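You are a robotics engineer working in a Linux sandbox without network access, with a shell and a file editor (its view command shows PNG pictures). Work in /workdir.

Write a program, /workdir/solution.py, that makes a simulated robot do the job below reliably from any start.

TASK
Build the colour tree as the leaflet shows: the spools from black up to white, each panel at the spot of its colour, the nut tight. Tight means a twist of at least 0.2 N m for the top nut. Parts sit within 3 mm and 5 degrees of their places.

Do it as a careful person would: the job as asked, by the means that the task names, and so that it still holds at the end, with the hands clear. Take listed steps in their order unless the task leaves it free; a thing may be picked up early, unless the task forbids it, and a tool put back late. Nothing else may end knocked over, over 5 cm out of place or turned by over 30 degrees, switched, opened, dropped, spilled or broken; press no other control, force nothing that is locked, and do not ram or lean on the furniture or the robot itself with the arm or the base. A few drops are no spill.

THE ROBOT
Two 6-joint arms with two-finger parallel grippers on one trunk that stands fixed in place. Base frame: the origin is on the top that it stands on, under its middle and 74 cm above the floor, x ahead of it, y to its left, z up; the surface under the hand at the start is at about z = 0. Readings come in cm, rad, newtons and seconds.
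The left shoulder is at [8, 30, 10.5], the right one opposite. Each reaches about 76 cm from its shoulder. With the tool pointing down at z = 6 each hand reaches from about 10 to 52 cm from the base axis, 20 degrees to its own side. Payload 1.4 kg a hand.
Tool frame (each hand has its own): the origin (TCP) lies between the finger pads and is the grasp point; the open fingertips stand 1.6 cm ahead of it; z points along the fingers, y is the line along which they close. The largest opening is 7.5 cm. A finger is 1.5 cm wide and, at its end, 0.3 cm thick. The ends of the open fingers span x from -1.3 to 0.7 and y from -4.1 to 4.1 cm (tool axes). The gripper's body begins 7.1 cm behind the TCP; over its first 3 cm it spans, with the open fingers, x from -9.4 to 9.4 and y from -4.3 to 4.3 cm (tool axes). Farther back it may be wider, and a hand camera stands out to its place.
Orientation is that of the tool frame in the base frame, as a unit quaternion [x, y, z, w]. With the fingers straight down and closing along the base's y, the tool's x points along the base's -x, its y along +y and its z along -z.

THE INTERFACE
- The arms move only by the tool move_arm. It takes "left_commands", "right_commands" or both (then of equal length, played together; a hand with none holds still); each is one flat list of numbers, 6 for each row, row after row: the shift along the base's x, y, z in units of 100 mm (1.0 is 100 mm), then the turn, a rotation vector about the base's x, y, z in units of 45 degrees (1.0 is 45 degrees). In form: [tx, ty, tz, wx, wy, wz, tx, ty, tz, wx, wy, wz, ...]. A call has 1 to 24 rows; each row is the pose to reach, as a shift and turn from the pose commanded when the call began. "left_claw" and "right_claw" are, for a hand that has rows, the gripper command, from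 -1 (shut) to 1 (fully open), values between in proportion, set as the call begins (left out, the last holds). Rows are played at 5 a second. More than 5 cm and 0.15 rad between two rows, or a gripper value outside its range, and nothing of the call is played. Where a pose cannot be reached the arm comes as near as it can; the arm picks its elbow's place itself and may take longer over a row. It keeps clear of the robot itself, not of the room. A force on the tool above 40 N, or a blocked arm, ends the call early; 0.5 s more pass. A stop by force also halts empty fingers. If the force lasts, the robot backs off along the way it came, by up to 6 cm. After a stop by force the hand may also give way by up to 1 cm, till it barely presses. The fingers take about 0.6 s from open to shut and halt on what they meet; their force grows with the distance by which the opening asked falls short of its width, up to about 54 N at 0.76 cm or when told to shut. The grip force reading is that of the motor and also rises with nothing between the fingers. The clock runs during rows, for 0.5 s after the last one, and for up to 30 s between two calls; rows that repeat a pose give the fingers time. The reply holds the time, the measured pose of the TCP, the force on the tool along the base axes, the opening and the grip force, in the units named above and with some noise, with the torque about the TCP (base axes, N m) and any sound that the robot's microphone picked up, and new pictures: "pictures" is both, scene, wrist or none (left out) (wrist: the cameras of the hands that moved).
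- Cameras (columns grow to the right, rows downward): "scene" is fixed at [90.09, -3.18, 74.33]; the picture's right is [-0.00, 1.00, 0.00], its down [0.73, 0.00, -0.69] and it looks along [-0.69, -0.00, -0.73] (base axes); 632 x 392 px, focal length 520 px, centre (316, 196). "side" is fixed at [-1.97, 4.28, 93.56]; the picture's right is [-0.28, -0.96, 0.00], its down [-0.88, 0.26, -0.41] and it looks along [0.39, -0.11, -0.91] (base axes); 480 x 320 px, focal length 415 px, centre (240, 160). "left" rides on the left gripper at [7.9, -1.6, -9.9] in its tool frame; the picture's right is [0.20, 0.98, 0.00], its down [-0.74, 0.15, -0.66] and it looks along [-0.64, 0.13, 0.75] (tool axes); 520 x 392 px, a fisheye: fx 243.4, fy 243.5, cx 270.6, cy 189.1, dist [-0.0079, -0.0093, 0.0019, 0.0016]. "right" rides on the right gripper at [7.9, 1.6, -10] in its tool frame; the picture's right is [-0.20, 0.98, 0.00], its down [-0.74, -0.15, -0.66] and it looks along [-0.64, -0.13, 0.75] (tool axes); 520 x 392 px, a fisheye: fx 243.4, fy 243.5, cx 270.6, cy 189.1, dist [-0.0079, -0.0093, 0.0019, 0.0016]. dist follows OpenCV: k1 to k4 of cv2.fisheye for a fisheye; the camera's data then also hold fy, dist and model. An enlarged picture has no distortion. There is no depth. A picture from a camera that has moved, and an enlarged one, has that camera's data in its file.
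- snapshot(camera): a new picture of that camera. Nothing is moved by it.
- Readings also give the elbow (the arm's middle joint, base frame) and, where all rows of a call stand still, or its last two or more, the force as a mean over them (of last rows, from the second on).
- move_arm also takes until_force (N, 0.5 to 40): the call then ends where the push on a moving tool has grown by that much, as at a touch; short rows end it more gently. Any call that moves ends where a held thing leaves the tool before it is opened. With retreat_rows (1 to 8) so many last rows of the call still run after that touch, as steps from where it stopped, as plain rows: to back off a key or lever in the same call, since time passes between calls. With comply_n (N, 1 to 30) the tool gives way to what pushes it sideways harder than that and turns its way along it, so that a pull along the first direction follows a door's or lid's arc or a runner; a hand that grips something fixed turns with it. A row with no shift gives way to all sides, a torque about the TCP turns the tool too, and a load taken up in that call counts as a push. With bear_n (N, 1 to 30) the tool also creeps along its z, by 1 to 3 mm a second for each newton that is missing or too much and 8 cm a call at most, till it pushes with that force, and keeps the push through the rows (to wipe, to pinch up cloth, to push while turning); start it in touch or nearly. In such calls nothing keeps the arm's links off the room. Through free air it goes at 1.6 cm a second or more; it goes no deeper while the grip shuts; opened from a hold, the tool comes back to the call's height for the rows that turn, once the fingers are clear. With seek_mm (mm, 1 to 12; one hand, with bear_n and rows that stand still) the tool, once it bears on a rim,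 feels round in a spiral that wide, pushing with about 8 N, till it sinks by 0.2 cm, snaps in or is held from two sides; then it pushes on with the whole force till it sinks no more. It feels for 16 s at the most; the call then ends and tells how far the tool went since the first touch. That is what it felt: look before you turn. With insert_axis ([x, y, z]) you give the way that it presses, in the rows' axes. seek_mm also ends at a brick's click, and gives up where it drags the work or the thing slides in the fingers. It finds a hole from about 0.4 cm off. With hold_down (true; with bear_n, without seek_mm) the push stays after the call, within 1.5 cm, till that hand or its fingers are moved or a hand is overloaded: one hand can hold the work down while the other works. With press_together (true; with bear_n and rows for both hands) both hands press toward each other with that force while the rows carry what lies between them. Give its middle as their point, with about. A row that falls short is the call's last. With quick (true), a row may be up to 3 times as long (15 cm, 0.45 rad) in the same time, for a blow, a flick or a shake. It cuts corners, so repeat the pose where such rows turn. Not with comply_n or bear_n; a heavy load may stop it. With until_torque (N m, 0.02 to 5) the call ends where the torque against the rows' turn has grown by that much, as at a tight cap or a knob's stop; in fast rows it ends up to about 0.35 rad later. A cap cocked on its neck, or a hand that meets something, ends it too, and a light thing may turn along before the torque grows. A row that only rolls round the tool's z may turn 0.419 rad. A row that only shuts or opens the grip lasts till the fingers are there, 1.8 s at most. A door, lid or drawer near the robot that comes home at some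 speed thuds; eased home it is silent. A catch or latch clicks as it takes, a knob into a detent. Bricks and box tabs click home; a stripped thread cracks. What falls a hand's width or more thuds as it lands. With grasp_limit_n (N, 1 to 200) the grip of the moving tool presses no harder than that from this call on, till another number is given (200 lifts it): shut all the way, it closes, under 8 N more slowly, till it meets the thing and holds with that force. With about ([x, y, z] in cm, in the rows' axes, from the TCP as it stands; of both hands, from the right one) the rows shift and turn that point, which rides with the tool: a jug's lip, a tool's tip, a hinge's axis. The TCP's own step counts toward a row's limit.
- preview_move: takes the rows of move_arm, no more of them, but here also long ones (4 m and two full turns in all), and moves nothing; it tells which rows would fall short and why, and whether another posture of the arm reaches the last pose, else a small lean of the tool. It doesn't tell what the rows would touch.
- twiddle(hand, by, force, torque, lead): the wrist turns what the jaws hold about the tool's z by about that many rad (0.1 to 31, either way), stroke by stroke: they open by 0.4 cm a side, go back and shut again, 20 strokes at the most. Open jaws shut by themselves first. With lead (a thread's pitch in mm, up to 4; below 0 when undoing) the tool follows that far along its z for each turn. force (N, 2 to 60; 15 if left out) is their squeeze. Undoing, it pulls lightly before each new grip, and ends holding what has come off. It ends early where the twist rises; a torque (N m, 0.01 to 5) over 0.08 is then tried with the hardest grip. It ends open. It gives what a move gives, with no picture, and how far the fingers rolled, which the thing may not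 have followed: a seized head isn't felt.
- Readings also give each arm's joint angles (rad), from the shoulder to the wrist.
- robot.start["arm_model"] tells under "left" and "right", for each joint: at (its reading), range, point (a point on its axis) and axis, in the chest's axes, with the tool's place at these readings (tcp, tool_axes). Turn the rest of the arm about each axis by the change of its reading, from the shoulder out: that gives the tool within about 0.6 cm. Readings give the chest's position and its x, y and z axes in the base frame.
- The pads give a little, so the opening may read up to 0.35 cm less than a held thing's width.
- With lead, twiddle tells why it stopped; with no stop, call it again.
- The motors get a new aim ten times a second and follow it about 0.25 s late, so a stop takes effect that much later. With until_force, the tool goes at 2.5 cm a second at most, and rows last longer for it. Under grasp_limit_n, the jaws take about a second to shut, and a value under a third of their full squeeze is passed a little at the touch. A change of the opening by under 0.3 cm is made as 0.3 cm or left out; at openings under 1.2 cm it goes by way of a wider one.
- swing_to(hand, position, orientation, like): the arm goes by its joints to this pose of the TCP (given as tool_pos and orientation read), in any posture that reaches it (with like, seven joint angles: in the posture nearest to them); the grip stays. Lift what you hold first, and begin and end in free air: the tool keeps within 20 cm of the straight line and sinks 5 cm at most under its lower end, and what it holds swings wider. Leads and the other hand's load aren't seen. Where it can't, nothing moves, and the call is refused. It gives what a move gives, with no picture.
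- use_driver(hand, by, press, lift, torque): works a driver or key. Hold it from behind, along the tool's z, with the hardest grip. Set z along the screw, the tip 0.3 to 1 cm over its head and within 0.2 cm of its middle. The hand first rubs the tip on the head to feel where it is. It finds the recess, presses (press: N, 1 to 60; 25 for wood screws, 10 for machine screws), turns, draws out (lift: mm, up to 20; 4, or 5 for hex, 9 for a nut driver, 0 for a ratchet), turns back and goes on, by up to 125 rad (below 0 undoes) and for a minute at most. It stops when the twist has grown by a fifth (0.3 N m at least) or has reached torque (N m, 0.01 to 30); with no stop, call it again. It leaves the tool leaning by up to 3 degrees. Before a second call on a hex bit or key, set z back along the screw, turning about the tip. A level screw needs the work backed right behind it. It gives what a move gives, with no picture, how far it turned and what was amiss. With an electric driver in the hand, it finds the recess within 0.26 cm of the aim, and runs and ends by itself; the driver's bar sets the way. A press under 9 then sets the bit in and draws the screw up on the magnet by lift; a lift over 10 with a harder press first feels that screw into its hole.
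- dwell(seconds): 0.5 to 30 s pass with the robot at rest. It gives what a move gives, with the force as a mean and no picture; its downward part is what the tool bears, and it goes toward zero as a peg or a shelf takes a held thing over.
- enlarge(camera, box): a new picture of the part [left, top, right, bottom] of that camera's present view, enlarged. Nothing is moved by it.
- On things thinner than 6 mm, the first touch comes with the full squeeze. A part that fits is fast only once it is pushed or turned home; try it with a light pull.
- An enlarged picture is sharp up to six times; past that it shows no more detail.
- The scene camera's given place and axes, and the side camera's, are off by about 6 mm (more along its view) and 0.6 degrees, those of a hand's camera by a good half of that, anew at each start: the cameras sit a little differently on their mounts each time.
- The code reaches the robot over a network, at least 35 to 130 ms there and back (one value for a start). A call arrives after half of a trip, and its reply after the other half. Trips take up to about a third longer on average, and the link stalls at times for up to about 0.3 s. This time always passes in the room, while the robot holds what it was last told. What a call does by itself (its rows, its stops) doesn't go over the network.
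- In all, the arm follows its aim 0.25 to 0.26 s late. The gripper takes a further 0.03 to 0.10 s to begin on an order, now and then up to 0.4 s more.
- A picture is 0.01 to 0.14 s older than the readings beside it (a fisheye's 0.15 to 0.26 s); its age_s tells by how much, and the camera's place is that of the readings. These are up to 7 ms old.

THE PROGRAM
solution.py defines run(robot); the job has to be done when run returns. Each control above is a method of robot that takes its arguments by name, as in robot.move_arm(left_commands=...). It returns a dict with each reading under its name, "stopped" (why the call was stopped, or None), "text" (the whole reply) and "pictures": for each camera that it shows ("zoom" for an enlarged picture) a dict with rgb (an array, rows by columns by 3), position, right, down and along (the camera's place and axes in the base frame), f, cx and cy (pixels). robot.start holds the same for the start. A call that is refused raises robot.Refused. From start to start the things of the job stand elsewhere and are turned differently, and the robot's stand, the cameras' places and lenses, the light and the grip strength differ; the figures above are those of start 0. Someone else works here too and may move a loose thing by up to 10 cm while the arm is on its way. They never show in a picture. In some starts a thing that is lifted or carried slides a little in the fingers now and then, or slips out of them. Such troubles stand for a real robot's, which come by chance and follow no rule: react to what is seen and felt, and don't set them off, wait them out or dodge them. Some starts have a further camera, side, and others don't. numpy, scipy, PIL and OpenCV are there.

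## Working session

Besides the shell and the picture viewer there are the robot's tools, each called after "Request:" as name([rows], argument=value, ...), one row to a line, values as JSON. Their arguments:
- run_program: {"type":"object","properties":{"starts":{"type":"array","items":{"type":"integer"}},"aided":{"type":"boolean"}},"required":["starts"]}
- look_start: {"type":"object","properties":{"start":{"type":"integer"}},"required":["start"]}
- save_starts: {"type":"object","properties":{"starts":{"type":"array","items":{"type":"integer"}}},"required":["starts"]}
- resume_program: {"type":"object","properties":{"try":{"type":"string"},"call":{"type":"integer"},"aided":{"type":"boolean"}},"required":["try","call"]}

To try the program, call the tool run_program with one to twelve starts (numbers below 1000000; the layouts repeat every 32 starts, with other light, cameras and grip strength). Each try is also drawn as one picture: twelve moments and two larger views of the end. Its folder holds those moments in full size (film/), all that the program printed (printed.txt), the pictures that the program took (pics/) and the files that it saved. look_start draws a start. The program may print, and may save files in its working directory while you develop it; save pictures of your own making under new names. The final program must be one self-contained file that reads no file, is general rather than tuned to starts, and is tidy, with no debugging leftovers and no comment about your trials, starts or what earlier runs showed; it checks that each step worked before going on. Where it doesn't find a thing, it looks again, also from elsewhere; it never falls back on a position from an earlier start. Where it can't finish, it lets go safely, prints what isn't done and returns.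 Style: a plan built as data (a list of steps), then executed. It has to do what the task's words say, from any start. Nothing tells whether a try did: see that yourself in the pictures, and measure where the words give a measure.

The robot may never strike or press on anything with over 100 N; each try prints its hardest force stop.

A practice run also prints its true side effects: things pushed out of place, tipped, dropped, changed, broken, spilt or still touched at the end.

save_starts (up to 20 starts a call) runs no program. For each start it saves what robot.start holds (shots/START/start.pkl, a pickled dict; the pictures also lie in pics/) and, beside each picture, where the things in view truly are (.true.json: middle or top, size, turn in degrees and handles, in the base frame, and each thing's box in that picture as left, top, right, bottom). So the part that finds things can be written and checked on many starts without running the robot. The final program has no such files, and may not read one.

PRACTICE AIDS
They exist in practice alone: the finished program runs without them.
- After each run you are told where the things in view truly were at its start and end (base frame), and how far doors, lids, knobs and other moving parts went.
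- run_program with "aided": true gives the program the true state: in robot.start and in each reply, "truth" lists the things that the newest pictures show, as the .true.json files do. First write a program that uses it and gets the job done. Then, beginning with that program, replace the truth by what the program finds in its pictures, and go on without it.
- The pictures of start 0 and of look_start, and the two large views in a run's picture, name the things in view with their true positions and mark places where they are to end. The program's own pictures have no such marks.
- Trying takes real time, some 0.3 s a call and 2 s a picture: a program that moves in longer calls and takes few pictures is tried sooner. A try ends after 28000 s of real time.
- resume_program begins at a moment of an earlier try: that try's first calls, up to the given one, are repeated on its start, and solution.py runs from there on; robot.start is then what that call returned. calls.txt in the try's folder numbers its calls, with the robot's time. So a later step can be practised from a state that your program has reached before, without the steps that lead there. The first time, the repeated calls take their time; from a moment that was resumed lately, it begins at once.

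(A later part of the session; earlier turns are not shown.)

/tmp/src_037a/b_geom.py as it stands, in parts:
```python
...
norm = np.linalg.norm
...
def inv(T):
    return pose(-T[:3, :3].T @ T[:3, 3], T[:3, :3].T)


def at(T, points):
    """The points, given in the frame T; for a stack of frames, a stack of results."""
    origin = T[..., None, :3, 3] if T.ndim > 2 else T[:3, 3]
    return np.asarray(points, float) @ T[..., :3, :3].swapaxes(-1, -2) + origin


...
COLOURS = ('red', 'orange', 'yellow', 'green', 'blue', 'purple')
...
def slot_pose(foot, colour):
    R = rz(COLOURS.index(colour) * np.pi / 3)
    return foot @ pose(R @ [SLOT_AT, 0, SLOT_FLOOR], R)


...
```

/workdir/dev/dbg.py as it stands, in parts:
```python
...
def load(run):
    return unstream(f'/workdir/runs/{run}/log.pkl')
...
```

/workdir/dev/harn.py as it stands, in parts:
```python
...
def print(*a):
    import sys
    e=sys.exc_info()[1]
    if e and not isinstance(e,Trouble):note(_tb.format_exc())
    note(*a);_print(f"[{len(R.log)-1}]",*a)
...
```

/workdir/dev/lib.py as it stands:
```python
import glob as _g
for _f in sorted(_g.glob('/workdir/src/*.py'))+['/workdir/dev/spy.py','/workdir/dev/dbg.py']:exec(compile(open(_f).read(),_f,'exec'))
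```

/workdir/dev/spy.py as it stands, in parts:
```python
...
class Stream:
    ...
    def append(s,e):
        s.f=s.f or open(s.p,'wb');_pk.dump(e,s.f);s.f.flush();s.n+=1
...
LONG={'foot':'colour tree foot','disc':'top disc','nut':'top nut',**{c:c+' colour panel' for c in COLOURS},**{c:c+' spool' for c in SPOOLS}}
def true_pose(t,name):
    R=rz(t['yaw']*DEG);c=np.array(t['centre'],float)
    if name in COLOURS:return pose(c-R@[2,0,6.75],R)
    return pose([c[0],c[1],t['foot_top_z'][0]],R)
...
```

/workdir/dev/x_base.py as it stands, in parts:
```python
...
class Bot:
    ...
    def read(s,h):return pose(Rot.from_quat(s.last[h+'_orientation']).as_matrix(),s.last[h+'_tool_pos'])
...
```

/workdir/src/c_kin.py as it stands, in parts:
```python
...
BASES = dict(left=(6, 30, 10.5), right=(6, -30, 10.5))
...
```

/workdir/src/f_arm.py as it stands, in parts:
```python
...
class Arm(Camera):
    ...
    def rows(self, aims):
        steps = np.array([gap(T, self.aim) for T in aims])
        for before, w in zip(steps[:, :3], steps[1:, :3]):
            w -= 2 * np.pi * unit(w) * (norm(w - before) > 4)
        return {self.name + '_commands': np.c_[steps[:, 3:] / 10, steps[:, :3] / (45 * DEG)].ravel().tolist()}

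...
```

```bash
cd /workdir && export OMP_NUM_THREADS=1 OPENBLAS_NUM_THREADS=1; cat > dev/m50.py <<'E'
# true tilt history of the panels once on the tree
exec(open('/workdir/dev/lib.py').read())
import re
for d in sorted(glob.glob(f'/workdir/runs/{sys.argv[1]}*')):
    steps=[(int(m[1]),m[2]) for m in re.finditer(r'\[(\d+)\] > (.*)',open(d+'/notes.txt').read())]
    H={c:[] for c in COLOURS};F=None;i=-1
    with open(d+'/log.pkl','rb') as f:
      while 1:
        try:n,k,r=pickle.load(f);i+=1
        except Exception:break
        if not isinstance(r,dict):continue
        th={t['name']:t for t in r.get('truth') or []}
        if LONG['foot'] in th:F=true_pose(th[LONG['foot']],'foot')
        for c in COLOURS:
            t=th.get(LONG[c])
            if t and F is not None:
                e=at(inv(slot_pose(F,c)),t['centre'])-(2,0,6.75)
                if norm(e)<.6:
                    if not H[c] or H[c][-1][2]!=t['tilt']:H[c].append([i,i,t['tilt'],e[1]])
                    H[c][-1][1]=i
    print(d[-8:],' '.join(f"{i}:{s.split()[2][:3] if s[0] in 'ps' else s[:3]}" for i,s in steps[7:]))
    for c in COLOURS:print('   ',c[:3],' '.join(f"{a}-{b}:{t}({y:+.2f})" for a,b,t,y in H[c]))
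E
python3 dev/m50.py 037
```

```text
start100 305:yel 430:ora 528:red 619:pur 731:blu 853:gre 919:dis 962:nut 1157:the 1165:the 1170:the 1175:the 1183:the 1188:the 1195:cle
    red 607-607:0(-0.01) 608-608:3(+0.39) 609-1196:2(-0.11)
    ora 513-513:1(+0.06) 514-514:2(+0.11) 515-1196:0(+0.10)
    yel 417-418:1(+0.15) 419-419:3(+0.34) 420-1196:0(-0.02)
    gre 907-907:1(-0.11) 908-1196:0(-0.00)
    blu 846-846:1(-0.03) 847-847:3(-0.25) 848-849:1(+0.10) 850-1196:0(+0.06)
    pur 719-1196:0(+0.03)
start102 318:yel 441:ora 526:red 641:pur 748:blu 862:gre 927:dis 1168:nut 1351:the 1357:the 1366:the 1373:the 1381:the 1390:the 1395:cle
    red 583-610:2(+0.11) 611-612:0(+0.01) 613-613:3(-0.39) 614-632:2(+0.11) 633-634:1(+0.01) 635-1396:0(+0.01)
    ora 490-490:2(-0.17) 491-515:3(-0.39) 516-1396:0(-0.03)
    yel 427-1191:0(-0.02) 1192-1192:1(-0.11) 1193-1396:0(-0.11)
    gre 915-915:1(-0.08) 916-1190:0(-0.08) 1191-1191:1(-0.07) 1192-1396:0(-0.08)
    blu 849-849:1(-0.06) 850-1191:0(-0.11) 1192-1227:1(-0.06) 1228-1396:0(+0.03)
    pur 735-735:1(-0.06) 736-1396:0(-0.11)
start103 289:yel 375:ora 596:red 746:pur 820:blu 950:gre 1043:dis 1082:nut 1279:the 1286:the 1291:the 1298:the 1305:the 1399:the 1406:cle
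    red 735-736:1(-0.06) 737-1408:0(+0.08)
    ora 583-583:1(-0.00) 584-1408:0(+0.10)
    yel 361-361:1(-0.02) 362-1408:0(-0.02)
    gre 1029-1030:1(+0.05) 1031-1408:0(-0.00)
    blu 875-876:1(+0.10) 877-877:3(+0.40) 878-878:0(-0.00) 879-905:3(+0.40) 906-907:1(+0.10) 908-908:3(+0.40) 909-909:2(+0.30) 910-936:3(+0.40) 937-938:0(+0.10) 939-939:3(+0.40) 940-940:0(-0.00) 941-941:1(-0.10) 942-1328:2(+0.30) 1329-1330:1(+0.20) 1331-1359:3(-0.30) 1360-1361:0(+0.10) 1362-1385:3(-0.30) 1386-1408:1(+0.20)
    pur 811-811:1(+0.12) 812-1408:0(+0.07)
start104 342:ora 475:red 577:pur
    red 563-563:1(-0.16) 564-1089:0(-0.06)
    ora 464-464:1(-0.18) 465-1089:0(-0.11)
    yel 
    gre 
    blu 
    pur 715-715:1(+0.08) 716-717:2(+0.27) 718-1089:3(+0.27)
start105 396:yel 484:ora 587:red 656:pur 717:blu 774:gre 896:dis 934:nut 1095:the 1101:the 1108:the 1118:the 1123:the 1129:the 1134:cle
    red 648-649:1(+0.00) 650-1135:0(+0.11)
    ora 576-576:2(+0.01) 577-1135:0(+0.04)
    yel 470-1135:0(+0.04)
    gre 884-885:1(+0.10) 886-887:0(+0.00) 888-1040:1(+0.10) 1041-1135:0(+0.01)
    blu 766-766:1(+0.12) 767-1135:0(+0.07)
    pur 706-964:1(+0.27) 965-1135:0(+0.04)
start108 333:yel 576:ora 829:red 917:pur 1027:blu 1117:gre 1470:dis 1517:nut 1725:the 1734:the 1742:the 1751:the 1759:the 1767:the 1774:cle
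    red 904-904:1(+0.01) 905-1775:0(+0.02)
    ora 815-815:1(+0.09) 816-1775:0(+0.03)
    yel 540-540:2(+0.14) 541-561:3(+0.32) 562-563:1(+0.10) 564-564:3(+0.32) 565-1775:0(+0.01)
    gre 1399-1399:2(+0.21) 1400-1424:3(+0.31) 1425-1426:1(-0.09) 1427-1453:2(+0.21) 1454-1775:0(+0.01)
    blu 1075-1075:1(+0.03) 1076-1078:0(+0.11) 1079-1104:3(-0.25) 1105-1775:0(-0.03)
    pur 1014-1014:1(-0.03) 1015-1017:0(+0.10) 1018-1544:1(-0.12) 1545-1637:2(-0.12) 1638-1692:1(-0.12) 1693-1775:2(-0.12)
start109 301:yel 387:ora 493:red 622:pur 677:blu 740:gre 855:dis 897:nut 1071:the 1077:the 1084:the 1094:the 1101:the 1106:the 1114:cle
    red 584-584:1(-0.10) 585-585:3(-0.40) 586-587:1(+0.11) 588-610:3(-0.40) 611-612:0(+0.01) 613-615:2(+0.11) 616-1045:1(-0.20) 1046-1116:0(-0.09)
    ora 481-482:1(-0.03) 483-1116:0(+0.02)
    yel 375-378:0(+0.08) 379-1012:1(+0.17) 1013-1116:0(+0.03)
    gre 841-841:1(+0.01) 842-1116:0(+0.01)
    blu 733-733:1(-0.01) 734-1116:0(+0.02)
    pur 667-668:1(-0.10) 669-670:0(+0.03) 671-671:2(+0.17) 672-1116:0(-0.06)
start111 384:yel 479:ora 610:red
    red 655-655:1(+0.01) 656-656:2(+0.31) 657-1021:3(-0.30)
    ora 574-575:1(-0.07) 576-599:3(-0.29) 600-601:0(+0.07) 602-602:3(+0.29) 603-1021:1(-0.07)
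    yel 465-466:1(-0.10) 467-1021:0(-0.00)
    gre 
    blu 
    pur 
_start96 302:yel 423:ora 544:red 635:pur 755:blu 883:gre 959:dis 1011:nut 1193:the 1201:the 1234:the 1241:the 1249:the 1256:the 1350:cle
    red 621-1352:0(+0.12)
    ora 501-501:0(+0.12) 502-531:3(-0.30) 532-533:0(-0.02) 534-534:3(+0.34) 535-872:1(-0.16) 873-1042:2(-0.16) 1043-1151:1(-0.16) 1152-1222:2(-0.16) 1223-1352:0(+0.06)
    yel 408-410:0(+0.07) 411-411:3(-0.24) 412-1352:0(+0.07)
    gre 950-950:1(+0.06) 951-951:2(+0.34) 952-952:0(+0.03) 953-953:2(-0.19) 954-1352:0(+0.03)
    blu 874-874:1(-0.01) 875-1352:0(+0.06)
    pur 740-740:0(-0.03) 741-1275:2(-0.22) 1276-1277:1(-0.13) 1278-1304:3(+0.38) 1305-1306:1(-0.13) 1307-1334:3(-0.32) 1335-1336:1(-0.13) 1337-1352:2(-0.22)
_start98 297:yel 398:ora 543:red 674:pur 735:blu 804:gre 890:dis 929:nut 1115:the 1122:the 1377:the 1384:the 1393:the 1402:the 1409:cle
    red 635-638:0(+0.03) 639-662:3(-0.38) 663-664:0(-0.09) 665-667:1(+0.13) 668-1410:0(-0.09)
    ora 501-501:1(-0.16) 502-502:2(+0.19) 503-530:3(-0.31) 531-532:0(-0.10) 533-533:3(-0.38) 534-534:1(+0.05) 535-1089:2(-0.24) 1090-1143:3(-0.38) 1144-1145:0(-0.10) 1146-1146:3(+0.26) 1147-1147:2(-0.24) 1148-1172:3(-0.38) 1173-1174:0(-0.10) 1175-1175:3(+0.26) 1176-1176:2(-0.24) 1177-1199:3(-0.38) 1200-1201:0(-0.10) 1202-1202:3(+0.26) 1203-1203:2(-0.24) 1204-1225:3(-0.38) 1226-1227:1(-0.10) 1228-1230:0(+0.05) 1231-1339:3(-0.38) 1340-1341:1(-0.24) 1342-1342:2(+0.19) 1343-1364:3(-0.38) 1365-1410:0(-0.10)
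    yel 384-384:0(-0.11) 385-385:1(-0.02) 386-1410:0(-0.11)
    gre 877-877:1(-0.07) 878-1410:0(-0.07)
    blu 791-791:1(+0.05) 792-1410:0(-0.02)
    pur 725-726:1(-0.05) 727-1410:0(-0.02)
```

```bash
cd /workdir && export OMP_NUM_THREADS=1 OPENBLAS_NUM_THREADS=1; cat > dev/m51.py <<'E'
# around each release: width, lateral move of the TCP reading, true lean
exec(open('/workdir/dev/lib.py').read())
for d in sorted(glob.glob(f'/workdir/runs/{sys.argv[1]}*')):
    F=None;i=-1;rows=[];th={}
    with open(d+'/log.pkl','rb') as f:
      while 1:
        try:n,k,r=pickle.load(f);i+=1
        except Exception:break
        if not isinstance(r,dict):continue
        th={**th,**{t['name']:t for t in r.get('truth') or []}}
        if n=='move_arm':rows.append((i,k,{a:b for a,b in r.items() if a not in('pictures','truth')},th))
    for j,(i,k,r,th) in enumerate(rows):
        for s in BASES:
            if abs(k.get(s+'_claw',9)-(2/7.5-1))<.01:
                F=true_pose(th[LONG['foot']],'foot');p=np.array(r[s+'_tool_pos'])
                c=min(COLOURS,key=lambda c:norm(at(slot_pose(F,c),(1,0,10))-p));S=inv(slot_pose(F,c));o=[];y0=None
                for i2,k2,r2,t2 in rows[j-2:j+4]:
                    q=at(S,r2[s+'_tool_pos']);y0=q[1] if y0 is None else y0;t=t2[LONG[c]];e=at(S,t['centre'])[1]
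                    o.append(f"w{r2[s+'_gripper_width']:.2f} dy{q[1]-y0:+.2f} {t['tilt']*np.sign(e):+.0f}|")
                R=S[:3,:3]@Rotation.from_quat(rows[j-2][2][s+'_orientation']).as_matrix()
                print(d[-3:],i,c[:3],s[0],f"z{at(S,p)[2]:.0f} a{np.degrees(np.arctan2(R[0,2],-R[2,2])):.0f} Fy{(S[:3,:3]@rows[j-2][2][s+'_contact_force'])[1]:+.0f} Fz{rows[j-2][2][s+'_contact_force'][2]:.0f}",*o)
E
python3 dev/m51.py 037
```

```text
100 420 yel l z11 a30 Fy+1 Fz9 w0.45 dy+0.00 +1| w1.85 dy+0.00 +3| w1.05 dy-0.01 -0| w1.85 dy-0.01 -0| w1.85 dy+0.39 -0| w1.85 dy+0.14 -0|
100 515 ora r z9 a-61 Fy-0 Fz9 w0.42 dy+0.00 +1| w1.82 dy-0.02 +2| w1.01 dy-0.02 +0| w1.82 dy-0.02 +0| w1.82 dy+0.30 +0| w1.82 dy+0.09 +0|
100 609 red r z7 a-60 Fy-1 Fz6 w0.42 dy+0.00 -0| w1.82 dy+0.03 +3| w1.01 dy-0.02 -2| w1.82 dy-0.14 -2| w1.82 dy-0.17 -2| w1.82 dy+47.29 -2|
100 721 pur l z8 a-45 Fy-0 Fz7 w0.42 dy+0.00 +0| w1.82 dy+0.00 +0| w1.01 dy+0.00 +0| w1.82 dy+0.00 +0| w1.82 dy-0.46 +0| w1.82 dy-0.43 +0|
100 848 blu r z14 a39 Fy-1 Fz4 w0.38 dy+0.00 -1| w1.78 dy-0.04 -3| w1.01 dy+0.07 +1| w1.78 dy+0.01 -1| w1.78 dy-0.22 +0| w1.78 dy-11.43 +0|
100 909 gre l z13 a34 Fy+0 Fz5 w0.38 dy+0.00 -1| w1.78 dy-0.02 -0| w1.01 dy-0.03 -0| w1.78 dy-0.04 -0| w1.78 dy-0.38 -0| w1.78 dy-0.35 -0|
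102 429 yel r z11 a-18 Fy-1 Fz12 w0.41 dy+0.00 -0| w1.81 dy+0.12 -0| w1.01 dy+0.11 -0| w1.81 dy+0.13 -0| w1.81 dy+0.35 -0| w1.81 dy-10.46 -0|
102 492 ora l z13 a40 Fy+2 Fz5 w0.41 dy+0.00 -2| w1.81 dy-0.06 -3| w1.01 dy-0.09 -3| w1.81 dy-0.05 -3| w1.81 dy+0.14 -3| w1.81 dy-14.37 -3|
102 519 ora r z14 a-34 Fy-0 Fz10 w0.41 dy+0.00 -0| w1.81 dy-0.01 -0| w1.01 dy-0.00 -0| w1.81 dy-0.04 -0| w1.81 dy-0.14 -0| w3.01 dy-0.11 -0|
102 585 red r z10 a16 Fy-1 Fz10 w0.43 dy+0.00 +2| w1.82 dy-0.00 +2| w1.03 dy-0.00 +2| w1.82 dy-0.01 +2| w1.82 dy+0.04 +2| w1.82 dy-3.14 +2|
102 614 red l z10 a-28 Fy+3 Fz5 w0.42 dy+0.00 +0| w1.82 dy+0.09 -3| w1.02 dy+0.06 +2| w1.82 dy+0.05 +2| w1.82 dy+0.21 +2| w3.02 dy+0.19 +2|
102 636 red l z10 a-28 Fy-1 Fz4 w0.41 dy+0.00 +1| w1.81 dy+0.05 +0| w1.01 dy+0.08 -0| w1.81 dy+0.08 -0| w1.81 dy+0.22 -0| w3.01 dy+0.32 -0|
102 737 pur l z7 a-41 Fy+1 Fz10 w0.43 dy+0.00 -1| w1.82 dy-0.00 -0| w1.03 dy-0.03 -0| w1.82 dy-0.01 -0| w1.82 dy-0.21 -0| w1.82 dy-0.17 -0|
102 851 blu l z7 a-63 Fy+2 Fz4 w0.43 dy+0.00 -1| w1.82 dy+0.04 -0| w1.03 dy+0.07 -0| w1.82 dy+0.13 -0| w1.82 dy-0.17 -0| w1.82 dy-0.01 -0|
102 917 gre r z12 a17 Fy+1 Fz5 w0.43 dy+0.00 -1| w1.82 dy+0.10 -0| w1.03 dy+0.03 -0| w1.82 dy+0.16 -0| w1.82 dy+0.12 -0| w1.82 dy-35.02 -0|
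103 363 yel l z11 a-44 Fy+0 Fz7 w0.44 dy+0.00 -1| w1.85 dy-0.02 -0| w1.03 dy-0.01 -0| w1.85 dy+0.00 -0| w1.85 dy+0.06 -0| w1.85 dy+0.05 -0|
103 585 ora l z11 a-63 Fy-1 Fz6 w0.42 dy+0.00 -1| w1.83 dy-0.04 +0| w1.01 dy-0.02 -0| w1.83 dy-0.09 -0| w1.83 dy-0.33 -0| w1.83 dy-0.31 -0|
103 738 red l z10 a11 Fy-2 Fz3 w0.42 dy+0.00 +1| w1.83 dy-0.05 +0| w1.01 dy-0.08 +0| w1.83 dy+0.00 +0| w1.83 dy-0.41 +0| w1.83 dy+0.02 +0|
103 813 pur l z13 a29 Fy-0 Fz5 w0.42 dy+0.00 +1| w1.80 dy+0.02 +0| w1.01 dy+0.06 +0| w1.80 dy-0.05 +0| w1.80 dy-0.08 +0| w1.80 dy-0.08 +0|
103 878 blu l z11 a24 Fy+3 Fz3 w0.40 dy+0.00 +1| w1.80 dy+0.05 +3| w0.99 dy+0.09 -0| w1.80 dy+0.09 +3| w1.80 dy+0.43 +3| w1.80 dy+0.44 +3|
103 909 blu l z13 a34 Fy-1 Fz1 w0.40 dy+0.00 +1| w1.80 dy-0.03 +3| w0.99 dy-0.02 +2| w1.80 dy+0.03 +3| w1.80 dy+0.40 +3| w1.80 dy+0.29 +3|
103 940 blu l z13 a34 Fy+2 Fz7 w0.40 dy+0.00 +0| w1.80 dy-0.01 +3| w0.99 dy-0.06 -0| w1.80 dy-0.03 -1| w1.80 dy+0.43 +2| w1.80 dy-13.93 +2|
103 1031 gre l z6 a-56 Fy+0 Fz3 w0.44 dy+0.00 +1| w1.83 dy+0.01 +1| w1.03 dy+0.02 -0| w1.83 dy+0.03 -0| w1.83 dy+0.25 -0| w1.83 dy+0.23 -0|
103 1332 blu r z7 a-60 Fy+1 Fz2 w0.44 dy+0.00 +1| w1.83 dy+0.09 -3| w1.03 dy+0.08 +3| w1.83 dy+0.10 +3| w1.83 dy+0.61 +3| w3.04 dy+0.59 +3|
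103 1363 blu r z7 a-60 Fy+3 Fz1 w0.44 dy+0.00 +0| w1.83 dy-0.06 -3| w1.03 dy+0.04 +3| w1.83 dy+0.08 +3| w1.83 dy+0.45 +3| w3.04 dy+0.39 +3|
103 1389 blu r z7 a-60 Fy-2 Fz3 w0.42 dy+0.00 +1| w1.83 dy-0.03 +1| w1.01 dy-0.03 +1| w1.83 dy-0.03 +1| w1.83 dy+0.42 +1| w1.83 dy+0.18 +1|
104 466 ora r z12 a36 Fy-2 Fz4 w0.41 dy+0.00 -1| w1.81 dy-0.02 -0| w1.01 dy-0.03 -0| w1.81 dy-0.03 -0| w1.81 dy-0.25 -0| w1.81 dy-0.21 -0|
104 565 red r z10 a13 Fy+0 Fz6 w0.42 dy+0.00 -1| w1.82 dy+0.01 -0| w1.02 dy+0.00 -0| w1.82 dy+0.01 -0| w1.82 dy+0.08 -0| w1.82 dy+0.03 -0|
104 717 pur r z10 a21 Fy+1 Fz6 w0.41 dy+0.00 +1| w1.81 dy+0.03 +2| w0.99 dy+0.03 +2| w1.81 dy+0.03 +3| w1.81 dy+0.59 +3| w1.81 dy+0.55 +3|
105 472 yel l z11 a-28 Fy+2 Fz8 w0.42 dy+0.00 +0| w1.83 dy+0.07 +0| w1.03 dy+0.06 +0| w1.83 dy+0.09 +0| w1.83 dy+0.47 +0| w1.83 dy+0.45 +0|
105 578 ora l z12 a-47 Fy+0 Fz9 w0.44 dy+0.00 +2| w1.85 dy+0.02 +0| w1.05 dy+0.02 +0| w1.85 dy+0.01 +0| w1.85 dy+0.17 +0| w1.85 dy-0.05 +0|
105 650 red r z14 a44 Fy-2 Fz6 w0.40 dy+0.00 +1| w1.81 dy-0.04 +1| w1.01 dy-0.08 +0| w1.81 dy-0.08 +0| w1.81 dy-0.49 +0| w1.81 dy-0.30 +0|
105 708 pur l z13 a31 Fy-1 Fz4 w0.40 dy+0.00 +1| w1.81 dy-0.12 +1| w1.01 dy-0.20 +1| w1.81 dy-0.11 +1| w1.81 dy-0.16 +1| w1.81 dy-0.15 +1|
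105 768 blu l z10 a24 Fy-0 Fz6 w0.42 dy+0.00 +1| w1.83 dy-0.09 +0| w1.03 dy-0.09 +0| w1.83 dy-0.09 +0| w1.83 dy+0.15 +0| w1.83 dy+0.17 +0|
105 886 gre r z10 a-59 Fy-1 Fz5 w0.42 dy+0.00 +1| w1.83 dy-0.01 +1| w1.03 dy-0.01 +0| w1.83 dy-0.01 +0| w1.83 dy+0.54 +1| w1.83 dy-7.26 +1|
108 542 yel l z11 a16 Fy+1 Fz3 w0.42 dy+0.00 +2| w1.82 dy+0.06 +3| w1.01 dy+0.05 +3| w1.82 dy+0.10 +3| w1.82 dy+0.76 +3| w1.82 dy+0.75 +3|
108 565 yel l z13 a39 Fy+1 Fz7 w0.42 dy+0.00 +1| w1.81 dy-0.03 +3| w1.01 dy-0.07 +0| w1.81 dy-0.09 -0| w1.81 dy+0.54 -0| w1.81 dy-0.05 -0|
108 817 ora r z11 a-68 Fy+0 Fz7 w0.43 dy+0.00 +1| w1.83 dy+0.01 +0| w1.03 dy+0.03 +0| w1.83 dy+0.00 +0| w1.83 dy+0.27 +0| w1.83 dy+0.32 +0|
108 906 red l z9 a-32 Fy+0 Fz9 w0.42 dy+0.00 +1| w1.82 dy-0.00 +0| w1.01 dy-0.05 +0| w1.82 dy+0.08 +0| w1.82 dy+0.51 +0| w1.82 dy+0.25 +0|
108 1016 pur l z8 a-43 Fy+0 Fz6 w0.43 dy+0.00 -1| w1.83 dy-0.06 +0| w1.03 dy-0.04 +0| w1.83 dy-0.04 +0| w1.83 dy-0.42 -1| w1.83 dy-0.00 -1|
108 1077 blu l z11 a23 Fy-2 Fz8 w0.42 dy+0.00 +1| w1.81 dy+0.01 +0| w1.01 dy+0.01 +0| w1.81 dy+0.01 +0| w1.81 dy-0.68 -3| w1.81 dy-0.05 -3|
108 1108 blu l z10 a23 Fy-0 Fz4 w0.42 dy+0.00 -0| w1.82 dy-0.01 +0| w1.01 dy-0.01 +0| w1.82 dy-0.01 +0| w1.82 dy-0.41 +0| w1.82 dy-1.19 +0|
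108 1401 gre l z10 a18 Fy-0 Fz7 w0.42 dy+0.00 +2| w1.82 dy-0.06 +3| w1.01 dy-0.10 +3| w1.82 dy-0.12 +3| w1.82 dy+0.08 +3| w1.82 dy+0.08 +3|
108 1428 gre l z10 a23 Fy+0 Fz5 w0.42 dy+0.00 -1| w1.82 dy-0.07 +2| w1.01 dy-0.01 -2| w1.82 dy-0.06 -2| w1.82 dy-0.14 -2| w1.82 dy-0.11 -2|
108 1457 gre l z10 a24 Fy-0 Fz7 w0.42 dy+0.00 +0| w1.82 dy-0.08 +0| w1.01 dy-0.03 +0| w1.82 dy-0.08 +0| w1.82 dy-0.22 +0| w1.82 dy-0.09 +0|
109 377 yel l z12 a-46 Fy+0 Fz6 w0.44 dy+0.00 +0| w1.84 dy+0.02 +0| w1.03 dy+0.15 +0| w1.84 dy+0.11 +0| w1.84 dy+0.04 +1| w1.84 dy-0.06 +1|
109 483 ora l z11 a-33 Fy-0 Fz6 w0.41 dy+0.00 -1| w1.82 dy-0.01 +1| w1.01 dy-0.08 +0| w1.82 dy-0.03 +0| w1.82 dy-0.46 +0| w1.82 dy-0.42 +0|
109 586 red l z9 a-1 Fy-1 Fz1 w0.44 dy+0.00 -1| w1.84 dy-0.01 -3| w1.03 dy-0.04 +1| w1.84 dy-0.06 +1| w1.84 dy-0.26 -3| w1.84 dy-0.27 -3|
109 614 red l z8 a-1 Fy-3 Fz4 w0.41 dy+0.00 -0| w1.82 dy+0.01 +2| w1.01 dy+0.00 +2| w1.82 dy+0.02 +2| w1.82 dy-0.20 -1| w1.82 dy-0.13 -1|
109 670 pur l z13 a31 Fy-2 Fz5 w0.41 dy+0.00 -1| w1.82 dy-0.07 +0| w1.01 dy-0.05 -0| w1.82 dy+0.00 +2| w1.82 dy-0.45 -0| w1.82 dy-0.44 -0|
109 735 blu l z14 a32 Fy+1 Fz3 w0.41 dy+0.00 -1| w1.82 dy-0.03 +0| w1.01 dy+0.03 +0| w1.82 dy+0.01 +0| w1.82 dy+0.17 +0| w1.82 dy+0.17 +0|
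109 843 gre r z9 a-58 Fy+1 Fz2 w0.44 dy+0.00 +1| w1.84 dy+0.13 +0| w1.03 dy+0.11 +0| w1.84 dy+0.13 +0| w1.84 dy+0.33 +0| w1.84 dy-15.70 +0|
111 467 yel r z11 a-59 Fy-1 Fz6 w0.43 dy+0.00 -1| w1.81 dy-0.02 +1| w1.03 dy-0.02 -0| w1.81 dy+0.03 -0| w1.81 dy-0.61 -0| w1.81 dy+54.66 -0|
111 576 ora l z10 a-30 Fy+1 Fz11 w0.43 dy+0.00 -1| w1.81 dy-0.08 +1| w1.03 dy-0.07 -3| w1.81 dy-0.07 -3| w1.81 dy-0.34 -3| w1.81 dy-0.14 -3|
111 603 ora l z13 a-30 Fy+0 Fz5 w0.41 dy+0.00 +0| w1.81 dy-0.03 +3| w1.00 dy-0.06 -1| w1.81 dy+0.00 -1| w1.81 dy-0.30 -1| w3.00 dy-0.32 -1|
111 657 red l z10 a29 Fy+0 Fz2 w0.41 dy+0.00 +1| w1.81 dy-0.13 +2| w1.00 dy-0.16 -3| w1.81 dy-0.16 -3| w1.81 dy-0.28 -3| w3.32 dy-0.25 -3|
t96 410 yel r z11 a-18 Fy+3 Fz5 w0.41 dy+0.00 +0| w1.80 dy+0.02 +0| w1.02 dy+0.18 +0| w1.80 dy+0.12 -3| w1.80 dy+0.36 +0| w1.80 dy+0.18 +0|
t96 503 ora r z7 a-60 Fy-1 Fz13 w0.41 dy+0.00 +0| w1.84 dy-0.03 -3| w1.02 dy-0.03 +3| w1.84 dy+0.01 +3| w1.84 dy+0.22 +3| w1.84 dy+0.09 +3|
t96 535 ora r z12 a-45 Fy+0 Fz5 w0.44 dy+0.00 +0| w1.84 dy+0.02 +3| w1.02 dy+0.03 -1| w1.84 dy+0.03 -1| w1.84 dy+0.20 -1| w3.03 dy+0.22 -1|
t96 623 red l z10 a-66 Fy-2 Fz8 w0.41 dy+0.00 +0| w1.84 dy+0.08 +0| w1.02 dy+0.14 -0| w1.84 dy+0.13 -0| w1.84 dy+0.80 +0| w1.84 dy+0.74 +0|
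t96 742 pur l z10 a-65 Fy+1 Fz6 w0.41 dy+0.00 -0| w1.84 dy+0.06 -2| w1.02 dy-0.07 -2| w1.84 dy+0.00 -2| w1.84 dy-0.51 -2| w1.84 dy-0.25 -2|
t96 876 blu r z13 a30 Fy+0 Fz5 w0.41 dy+0.00 -1| w1.80 dy+0.04 +0| w0.99 dy+0.01 +0| w1.80 dy+0.00 +0| w1.80 dy-0.11 +0| w1.80 dy-0.14 +0|
t96 952 gre r z13 a28 Fy+3 Fz4 w0.41 dy+0.00 +1| w1.80 dy+0.03 +2| w0.99 dy-0.01 +0| w1.80 dy-0.01 -2| w1.80 dy+0.26 +0| w1.80 dy+0.23 +0|
t96 1226 ora r z9 a-46 Fy+1 Fz9 w0.41 dy+0.00 +0| w1.84 dy+0.04 +0| w1.02 dy+0.07 +0| w1.84 dy+0.05 +0| w1.84 dy+0.17 +0| w1.84 dy+0.08 +0|
t96 1279 pur l z10 a-65 Fy+0 Fz4 w0.41 dy+0.00 -1| w1.84 dy-0.00 +3| w1.02 dy-0.01 -3| w1.84 dy-0.01 -3| w1.84 dy-0.41 -3| w1.84 dy-0.29 -3|
t96 1308 pur l z10 a-65 Fy-0 Fz2 w0.41 dy+0.00 -1| w1.84 dy+0.03 -3| w1.02 dy-0.11 -3| w1.84 dy+0.00 -3| w1.84 dy-0.48 -3| w1.84 dy-0.12 -3|
t96 1338 pur l z10 a-65 Fy-0 Fz3 w0.41 dy+0.00 -1| w1.84 dy-0.08 -2| w1.02 dy-0.00 -2| w1.84 dy-0.03 -2| w1.84 dy-0.45 -2| w1.84 dy-0.28 -2|
t98 386 yel r z11 a-59 Fy-1 Fz7 w0.42 dy+0.00 -0| w1.82 dy-0.06 -1| w1.02 dy+0.03 -0| w1.82 dy-0.05 -0| w1.82 dy-0.48 -0| w1.82 dy+50.07 -0|
t98 503 ora l z11 a-61 Fy+0 Fz8 w0.42 dy+0.00 -1| w1.82 dy-0.01 +2| w1.02 dy-0.03 -3| w1.82 dy-0.03 -3| w1.82 dy-0.72 -3| w1.82 dy-0.69 -3|
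t98 534 ora l z12 a-47 Fy-2 Fz6 w0.42 dy+0.00 -0| w1.82 dy-0.03 -3| w1.02 dy-0.04 +1| w1.82 dy-0.05 -2| w1.82 dy-0.70 -2| w3.04 dy-0.59 -2|
t98 637 red l z9 a-3 Fy-2 Fz8 w0.42 dy+0.00 +0| w1.82 dy-0.03 +0| w1.02 dy-0.04 +0| w1.82 dy-0.08 +0| w1.82 dy-0.49 -3| w1.82 dy-0.50 -3|
t98 666 red l z8 a-2 Fy-2 Fz2 w0.42 dy+0.00 -0| w1.82 dy+0.01 +1| w1.02 dy-0.02 +1| w1.82 dy+0.00 +1| w1.82 dy-0.24 -0| w1.82 dy+0.81 -0|
t98 728 pur l z13 a28 Fy-2 Fz6 w0.38 dy+0.00 -1| w1.79 dy-0.04 -0| w0.99 dy+0.01 -0| w1.79 dy-0.08 -0| w1.79 dy-0.26 -0| w1.79 dy-0.29 -0|
t98 793 blu l z10 a23 Fy+1 Fz7 w0.42 dy+0.00 +1| w1.82 dy+0.04 -0| w1.02 dy+0.05 -0| w1.82 dy+0.02 -0| w1.82 dy+0.27 -0| w1.82 dy+0.05 -0|
t98 879 gre l z10 a25 Fy+2 Fz7 w0.42 dy+0.00 -1| w1.82 dy+0.05 -0| w1.02 dy+0.06 -0| w1.82 dy+0.06 -0| w1.82 dy+0.24 -0| w1.82 dy-1.75 -0|
t98 1147 ora l z9 a-47 Fy-1 Fz4 w0.42 dy+0.00 -0| w1.82 dy+0.01 +3| w1.02 dy+0.01 -2| w1.82 dy+0.01 -3| w1.82 dy-0.79 -3| w3.04 dy-0.70 -3|
t98 1176 ora l z9 a-47 Fy-1 Fz4 w0.45 dy+0.00 -0| w1.82 dy+0.12 +3| w1.02 dy+0.14 -2| w1.82 dy-0.00 -3| w1.82 dy-0.69 -3| w3.04 dy-0.62 -3|
t98 1203 ora l z9 a-47 Fy-1 Fz0 w0.42 dy+0.00 -0| w1.82 dy+0.03 +3| w1.02 dy-0.08 -2| w1.82 dy-0.10 -3| w1.82 dy-0.66 -3| w3.04 dy-0.57 -3|
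t98 1229 ora l z10 a-47 Fy+3 Fz7 w0.42 dy+0.00 -1| w1.82 dy+0.03 +0| w1.02 dy+0.03 -0| w1.82 dy+0.03 -0| w1.82 dy-0.69 -3| w3.33 dy-0.72 -3|
t98 1343 ora l z10 a-47 Fy+2 Fz4 w0.42 dy+0.00 -1| w1.82 dy+0.04 +2| w1.02 dy+0.04 -3| w1.82 dy+0.04 -3| w1.82 dy-0.71 -3| w3.01 dy-0.64 -3|
t98 1368 ora l z10 a-47 Fy-0 Fz10 w0.42 dy+0.00 -0| w1.82 dy-0.03 -0| w1.02 dy-0.03 -0| w1.82 dy-0.04 -0| w1.82 dy-0.82 -0| w1.82 dy-6.88 -0|
```

```bash
cd /workdir && export OMP_NUM_THREADS=1 OPENBLAS_NUM_THREADS=1; awk '/> put the green/,/> put the disc/' runs/037_start108/notes.txt | cut -c1-170 | head -34;  awk '/> put the disc/,/> screw/' runs/037_start102/notes.txt | cut -c1-170; python3 dev/mv.py 037 2>&1 | cut -c1-170; grep -c "tap lag" runs/037*/notes.txt; grep -h cpu runs/037*/notes.txt
```

```text
[1117] > put the green panel in its slot
[1123]  look l 0.80/314 [ 0.  -0.1  0. ] err[ 0.   -0.1  -0.02] tilt 2.8/2 yaw -0.3
[1123] Trouble with "put the green panel in its slot": the left arm cannot reach
[1123] regain
[1203] survey foot [-0.  0.] 0.2 gre 0.0/-0 dis 0.2 nut 0.1 base [[0.9, 0.2], [1.4, 0.1]] t 1412
[1209]  look l 0.83/308 [ 0.1 -0.   0. ] err[0.04 0.01 0.03] tilt 3.1/2 yaw -0.2
[1209] Trouble with "put the green panel in its slot": the left arm cannot reach
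[1209] regain
[1293] survey foot [-0.  0.] 0.2 gre 0.1/-0 dis 0.1 nut 0.1 base [[0.9, 0.2], [1.4, 0.1]] t 1539
[1299]  look l 0.84/304 [ 0.1 -0.1  0. ] err[ 0.11 -0.06 -0.01] tilt 2.9/2 yaw 0.5
[1301]  look ss 0.75/91 [-0.2  0.1 -0. ] err[-0.03 -0.03 -0.02] tilt 2.6/2 yaw -0.2
[1303]  loc l 0.55/192 [-0.2  0.3  0.1] err[-0.08  0.12  0.05] tilt 2.2/2 yaw -0.2
[1309]  empty True 0.99/11 cant 0.2
[1310]  look ss 0.82/77 [ 0.2 -0.   0. ] err[-0.04  0.03  0.2 ] tilt 0.4/0 yaw 0.4
[1312]  loc l 0.77/136 [ 0.1 -0.1 -0. ] err[-0.12 -0.03  0.15] tilt 0.3/0 yaw 0.4
[1314]  look ss 0.84/125 [-0.2 -0.  -0.2] err[-0.09  0.02 -0.02] tilt 88.4/89 yaw 1.0
[1316]  loc l 0.62/144 [-0.1 -0.  -0.1] err[-0.02  0.01  0.06] tilt 89.0/89 yaw 0.4
[1320]  look ss 0.84/125 0.37/91 0.41/91 0.81/125 [-0.1 -0.  -0.1] err[-0.15 -0.02 -0.04] tilt 89.0/89 yaw 0.1
[1322]  loc r 0.69/92 [-0.   0.1  0. ] err[-0.15  0.14  0.09] tilt 89.0/89 yaw 0.2
[1333]  look ss 0.84/151 0.66/145 [-0.  -0.1 -0.1] err[-0.12  0.07 -0.  ] tilt 89.3/89 yaw -0.4
[1335]  loc r 0.83/196 [ 0.  0. -0.] err[-0.09  0.25  0.09] tilt 89.4/89 yaw -0.2
[1338]  look ss 0.86/164 0.82/144 [ 0.1 -0.2 -0.1] err[-0.08  0.07  0.02] tilt 88.1/88 yaw -0.2
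[1340]  loc r 0.79/204 [-0.1 -0.   0.1] err[-0.3   0.25  0.23] tilt 88.3/88 yaw -0.1
[1344]  look ss 0.86/164 0.81/143 [ 0.2 -0.2 -0.2] err[-0.16 -0.02  0.01] tilt 88.1/88 yaw -0.1
[1346]  loc l 0.61/228 [-0.  -0.4 -0.1] err[-0.32 -0.19  0.1 ] tilt 88.3/88 yaw -0.3
[1356]  look ss 0.86/137 0.83/86 [0.1 0.2 0.1] err[-0.21  0.07  0.02] tilt 88.5/89 yaw -0.1
[1358]  loc l 0.78/172 [0.  0.1 0.1] err[-0.28  0.04  0.08] tilt 88.6/89 yaw -0.1
[1369]   w 0.58/1123 2 [ 1.8  -0.29  3.03] [-0.2  0.  -0.2] Fz 0
[1381]   w 0.40/48 2 [-0.12  0.1   1.67] [0.9 0.8 0.4] Fz 1
[1393]   w 0.26/54 2 [0.11 0.05 2.04] [1.5 0.1 0.9] Fz 0
[1398]   tap lag 0.08 Fz 0 [-0.03  0.09 -0.67]
[1412]  sits green False 0.69/699 0.72/1312 0.77/399 0.38/159 0.77/80 0.61/162 0.80/78 0.75/402 [ 0.   -0.01  0.03] [-3.  -0.2 -0.3]
[1419]  look l 0.81/304 [ 0.   0.1 -0. ] err[0.08 0.12 0.12] tilt 3.0/3 yaw 0.3
[1422]  loc l 0.72/82 [-0.1 -0.2 -0. ] err[-0.01 -0.02  0.1 ] tilt 3.3/3 yaw -0.2
[927] > put the disc on the rod
[934]  loc l 0.74/238 [-0.3  0.1  0. ] err[-0.02  0.05  0.02] tilt 0.2/0
[936] Trouble with "put the disc on the rod": the left arm fell short
[936] regain
[1016] survey foot [0.1 0.1] -0.1 dis 0.1 nut 0.4 base [[-1.8, 0.0], [1.9, 0.0]] t 1229
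[1024]  loc r 0.74/236 [-0.  -0.1 -0. ] err[ 0.01 -0.08 -0.05] tilt 0.1/0
[1027] Trouble with "put the disc on the rod": the right arm fell short
[1027] regain
[1111] survey foot [0.1 0.1] -0.1 dis 0.1 nut 0.5 base [[-1.7, 0.1], [1.9, 0.1]] t 1354
[1128]  loc l 0.78/230 [-0.1 -0.1  0.2] err[-0.02 -0.1   0.2 ] tilt 0.3/0
[1136]  loc l 0.79/233 [-0.2  0.   0. ] err[-0.01  0.04  0.25] tilt 0.5/0
[1145]   w 0.63/1318 2 [-0.29  0.31 18.21] [0.9] Fz 0
[1158]   w 0.62/1227 2 [ 0.12 -0.1  16.53] [0.1] Fz 1
[1160]   tap lag 0.03 Fz 1 [ 0.02  0.04 -0.63]
[1168]  sits disc True 0.62/1130 0.76/999 0.84/327 0.81/226 [0.02 0.01 0.01] [-0.1 -0.   0. ]
[1168] > screw the nut on tight
037_start100 off: ['red 0.21/2']

037_start102 off: []

037_start103 off: ['blue 0.23/1']
  [1331-1332] blue colour panel [39.1  7.5  7.7]->[39.8  7.5  7.7] yaw -89.0->-89.0 tilt 3 hand 1->0
  [1362-1363] blue colour panel [39.1  7.5  7.7]->[39.7  7.5  7.8] yaw -89.0->-89.0 tilt 3 hand 1->0
037_start104 off: 6

037_start105 off: []
  [87-88] black spool [28.4 -8.4  1.2]->[ 28.5 -13.5   1.2] yaw -79.0->-78.0 tilt 0 hand 48->9
037_start108 off: ['purple 0.13/2']

037_start109 off: []

037_start111 off: 6
  [216-217] light grey spool [24.   8.3  1.2]->[31.6  8.6  1.2] yaw -86.0->-87.0 tilt 0 hand 7->12
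  [656-657] red colour panel [33.7 30.1  7.8]->[34.3 30.   7.8] yaw 84.0->84.0 tilt 3 hand 3->3
037_start96 off: ['purple 0.23/2']
  [502-503] orange colour panel [35.4 -6.9  7.7]->[35.8 -7.4  7.8] yaw -139.0->-139.0 tilt 3 hand 1->1
  [1278-1279] purple colour panel [38.5  2.4  7.8]->[39.2  2.5  7.7] yaw 101.0->101.0 tilt 3 hand 4->4
037_start98 off: []

runs/037_start100/notes.txt:13
runs/037_start102/notes.txt:14
runs/037_start103/notes.txt:13
runs/037_start104/notes.txt:9
runs/037_start105/notes.txt:13
runs/037_start108/notes.txt:21
runs/037_start109/notes.txt:13
runs/037_start111/notes.txt:8
runs/037_start96/notes.txt:13
runs/037_start98/notes.txt:13
[1196] cpu 222
[1396] cpu 235
[1408] cpu 281
[1089] cpu 292
[1135] cpu 232
[1775] cpu 283
[1116] cpu 208
[1021] cpu 341
[1352] cpu 243
[1410] cpu 232
```

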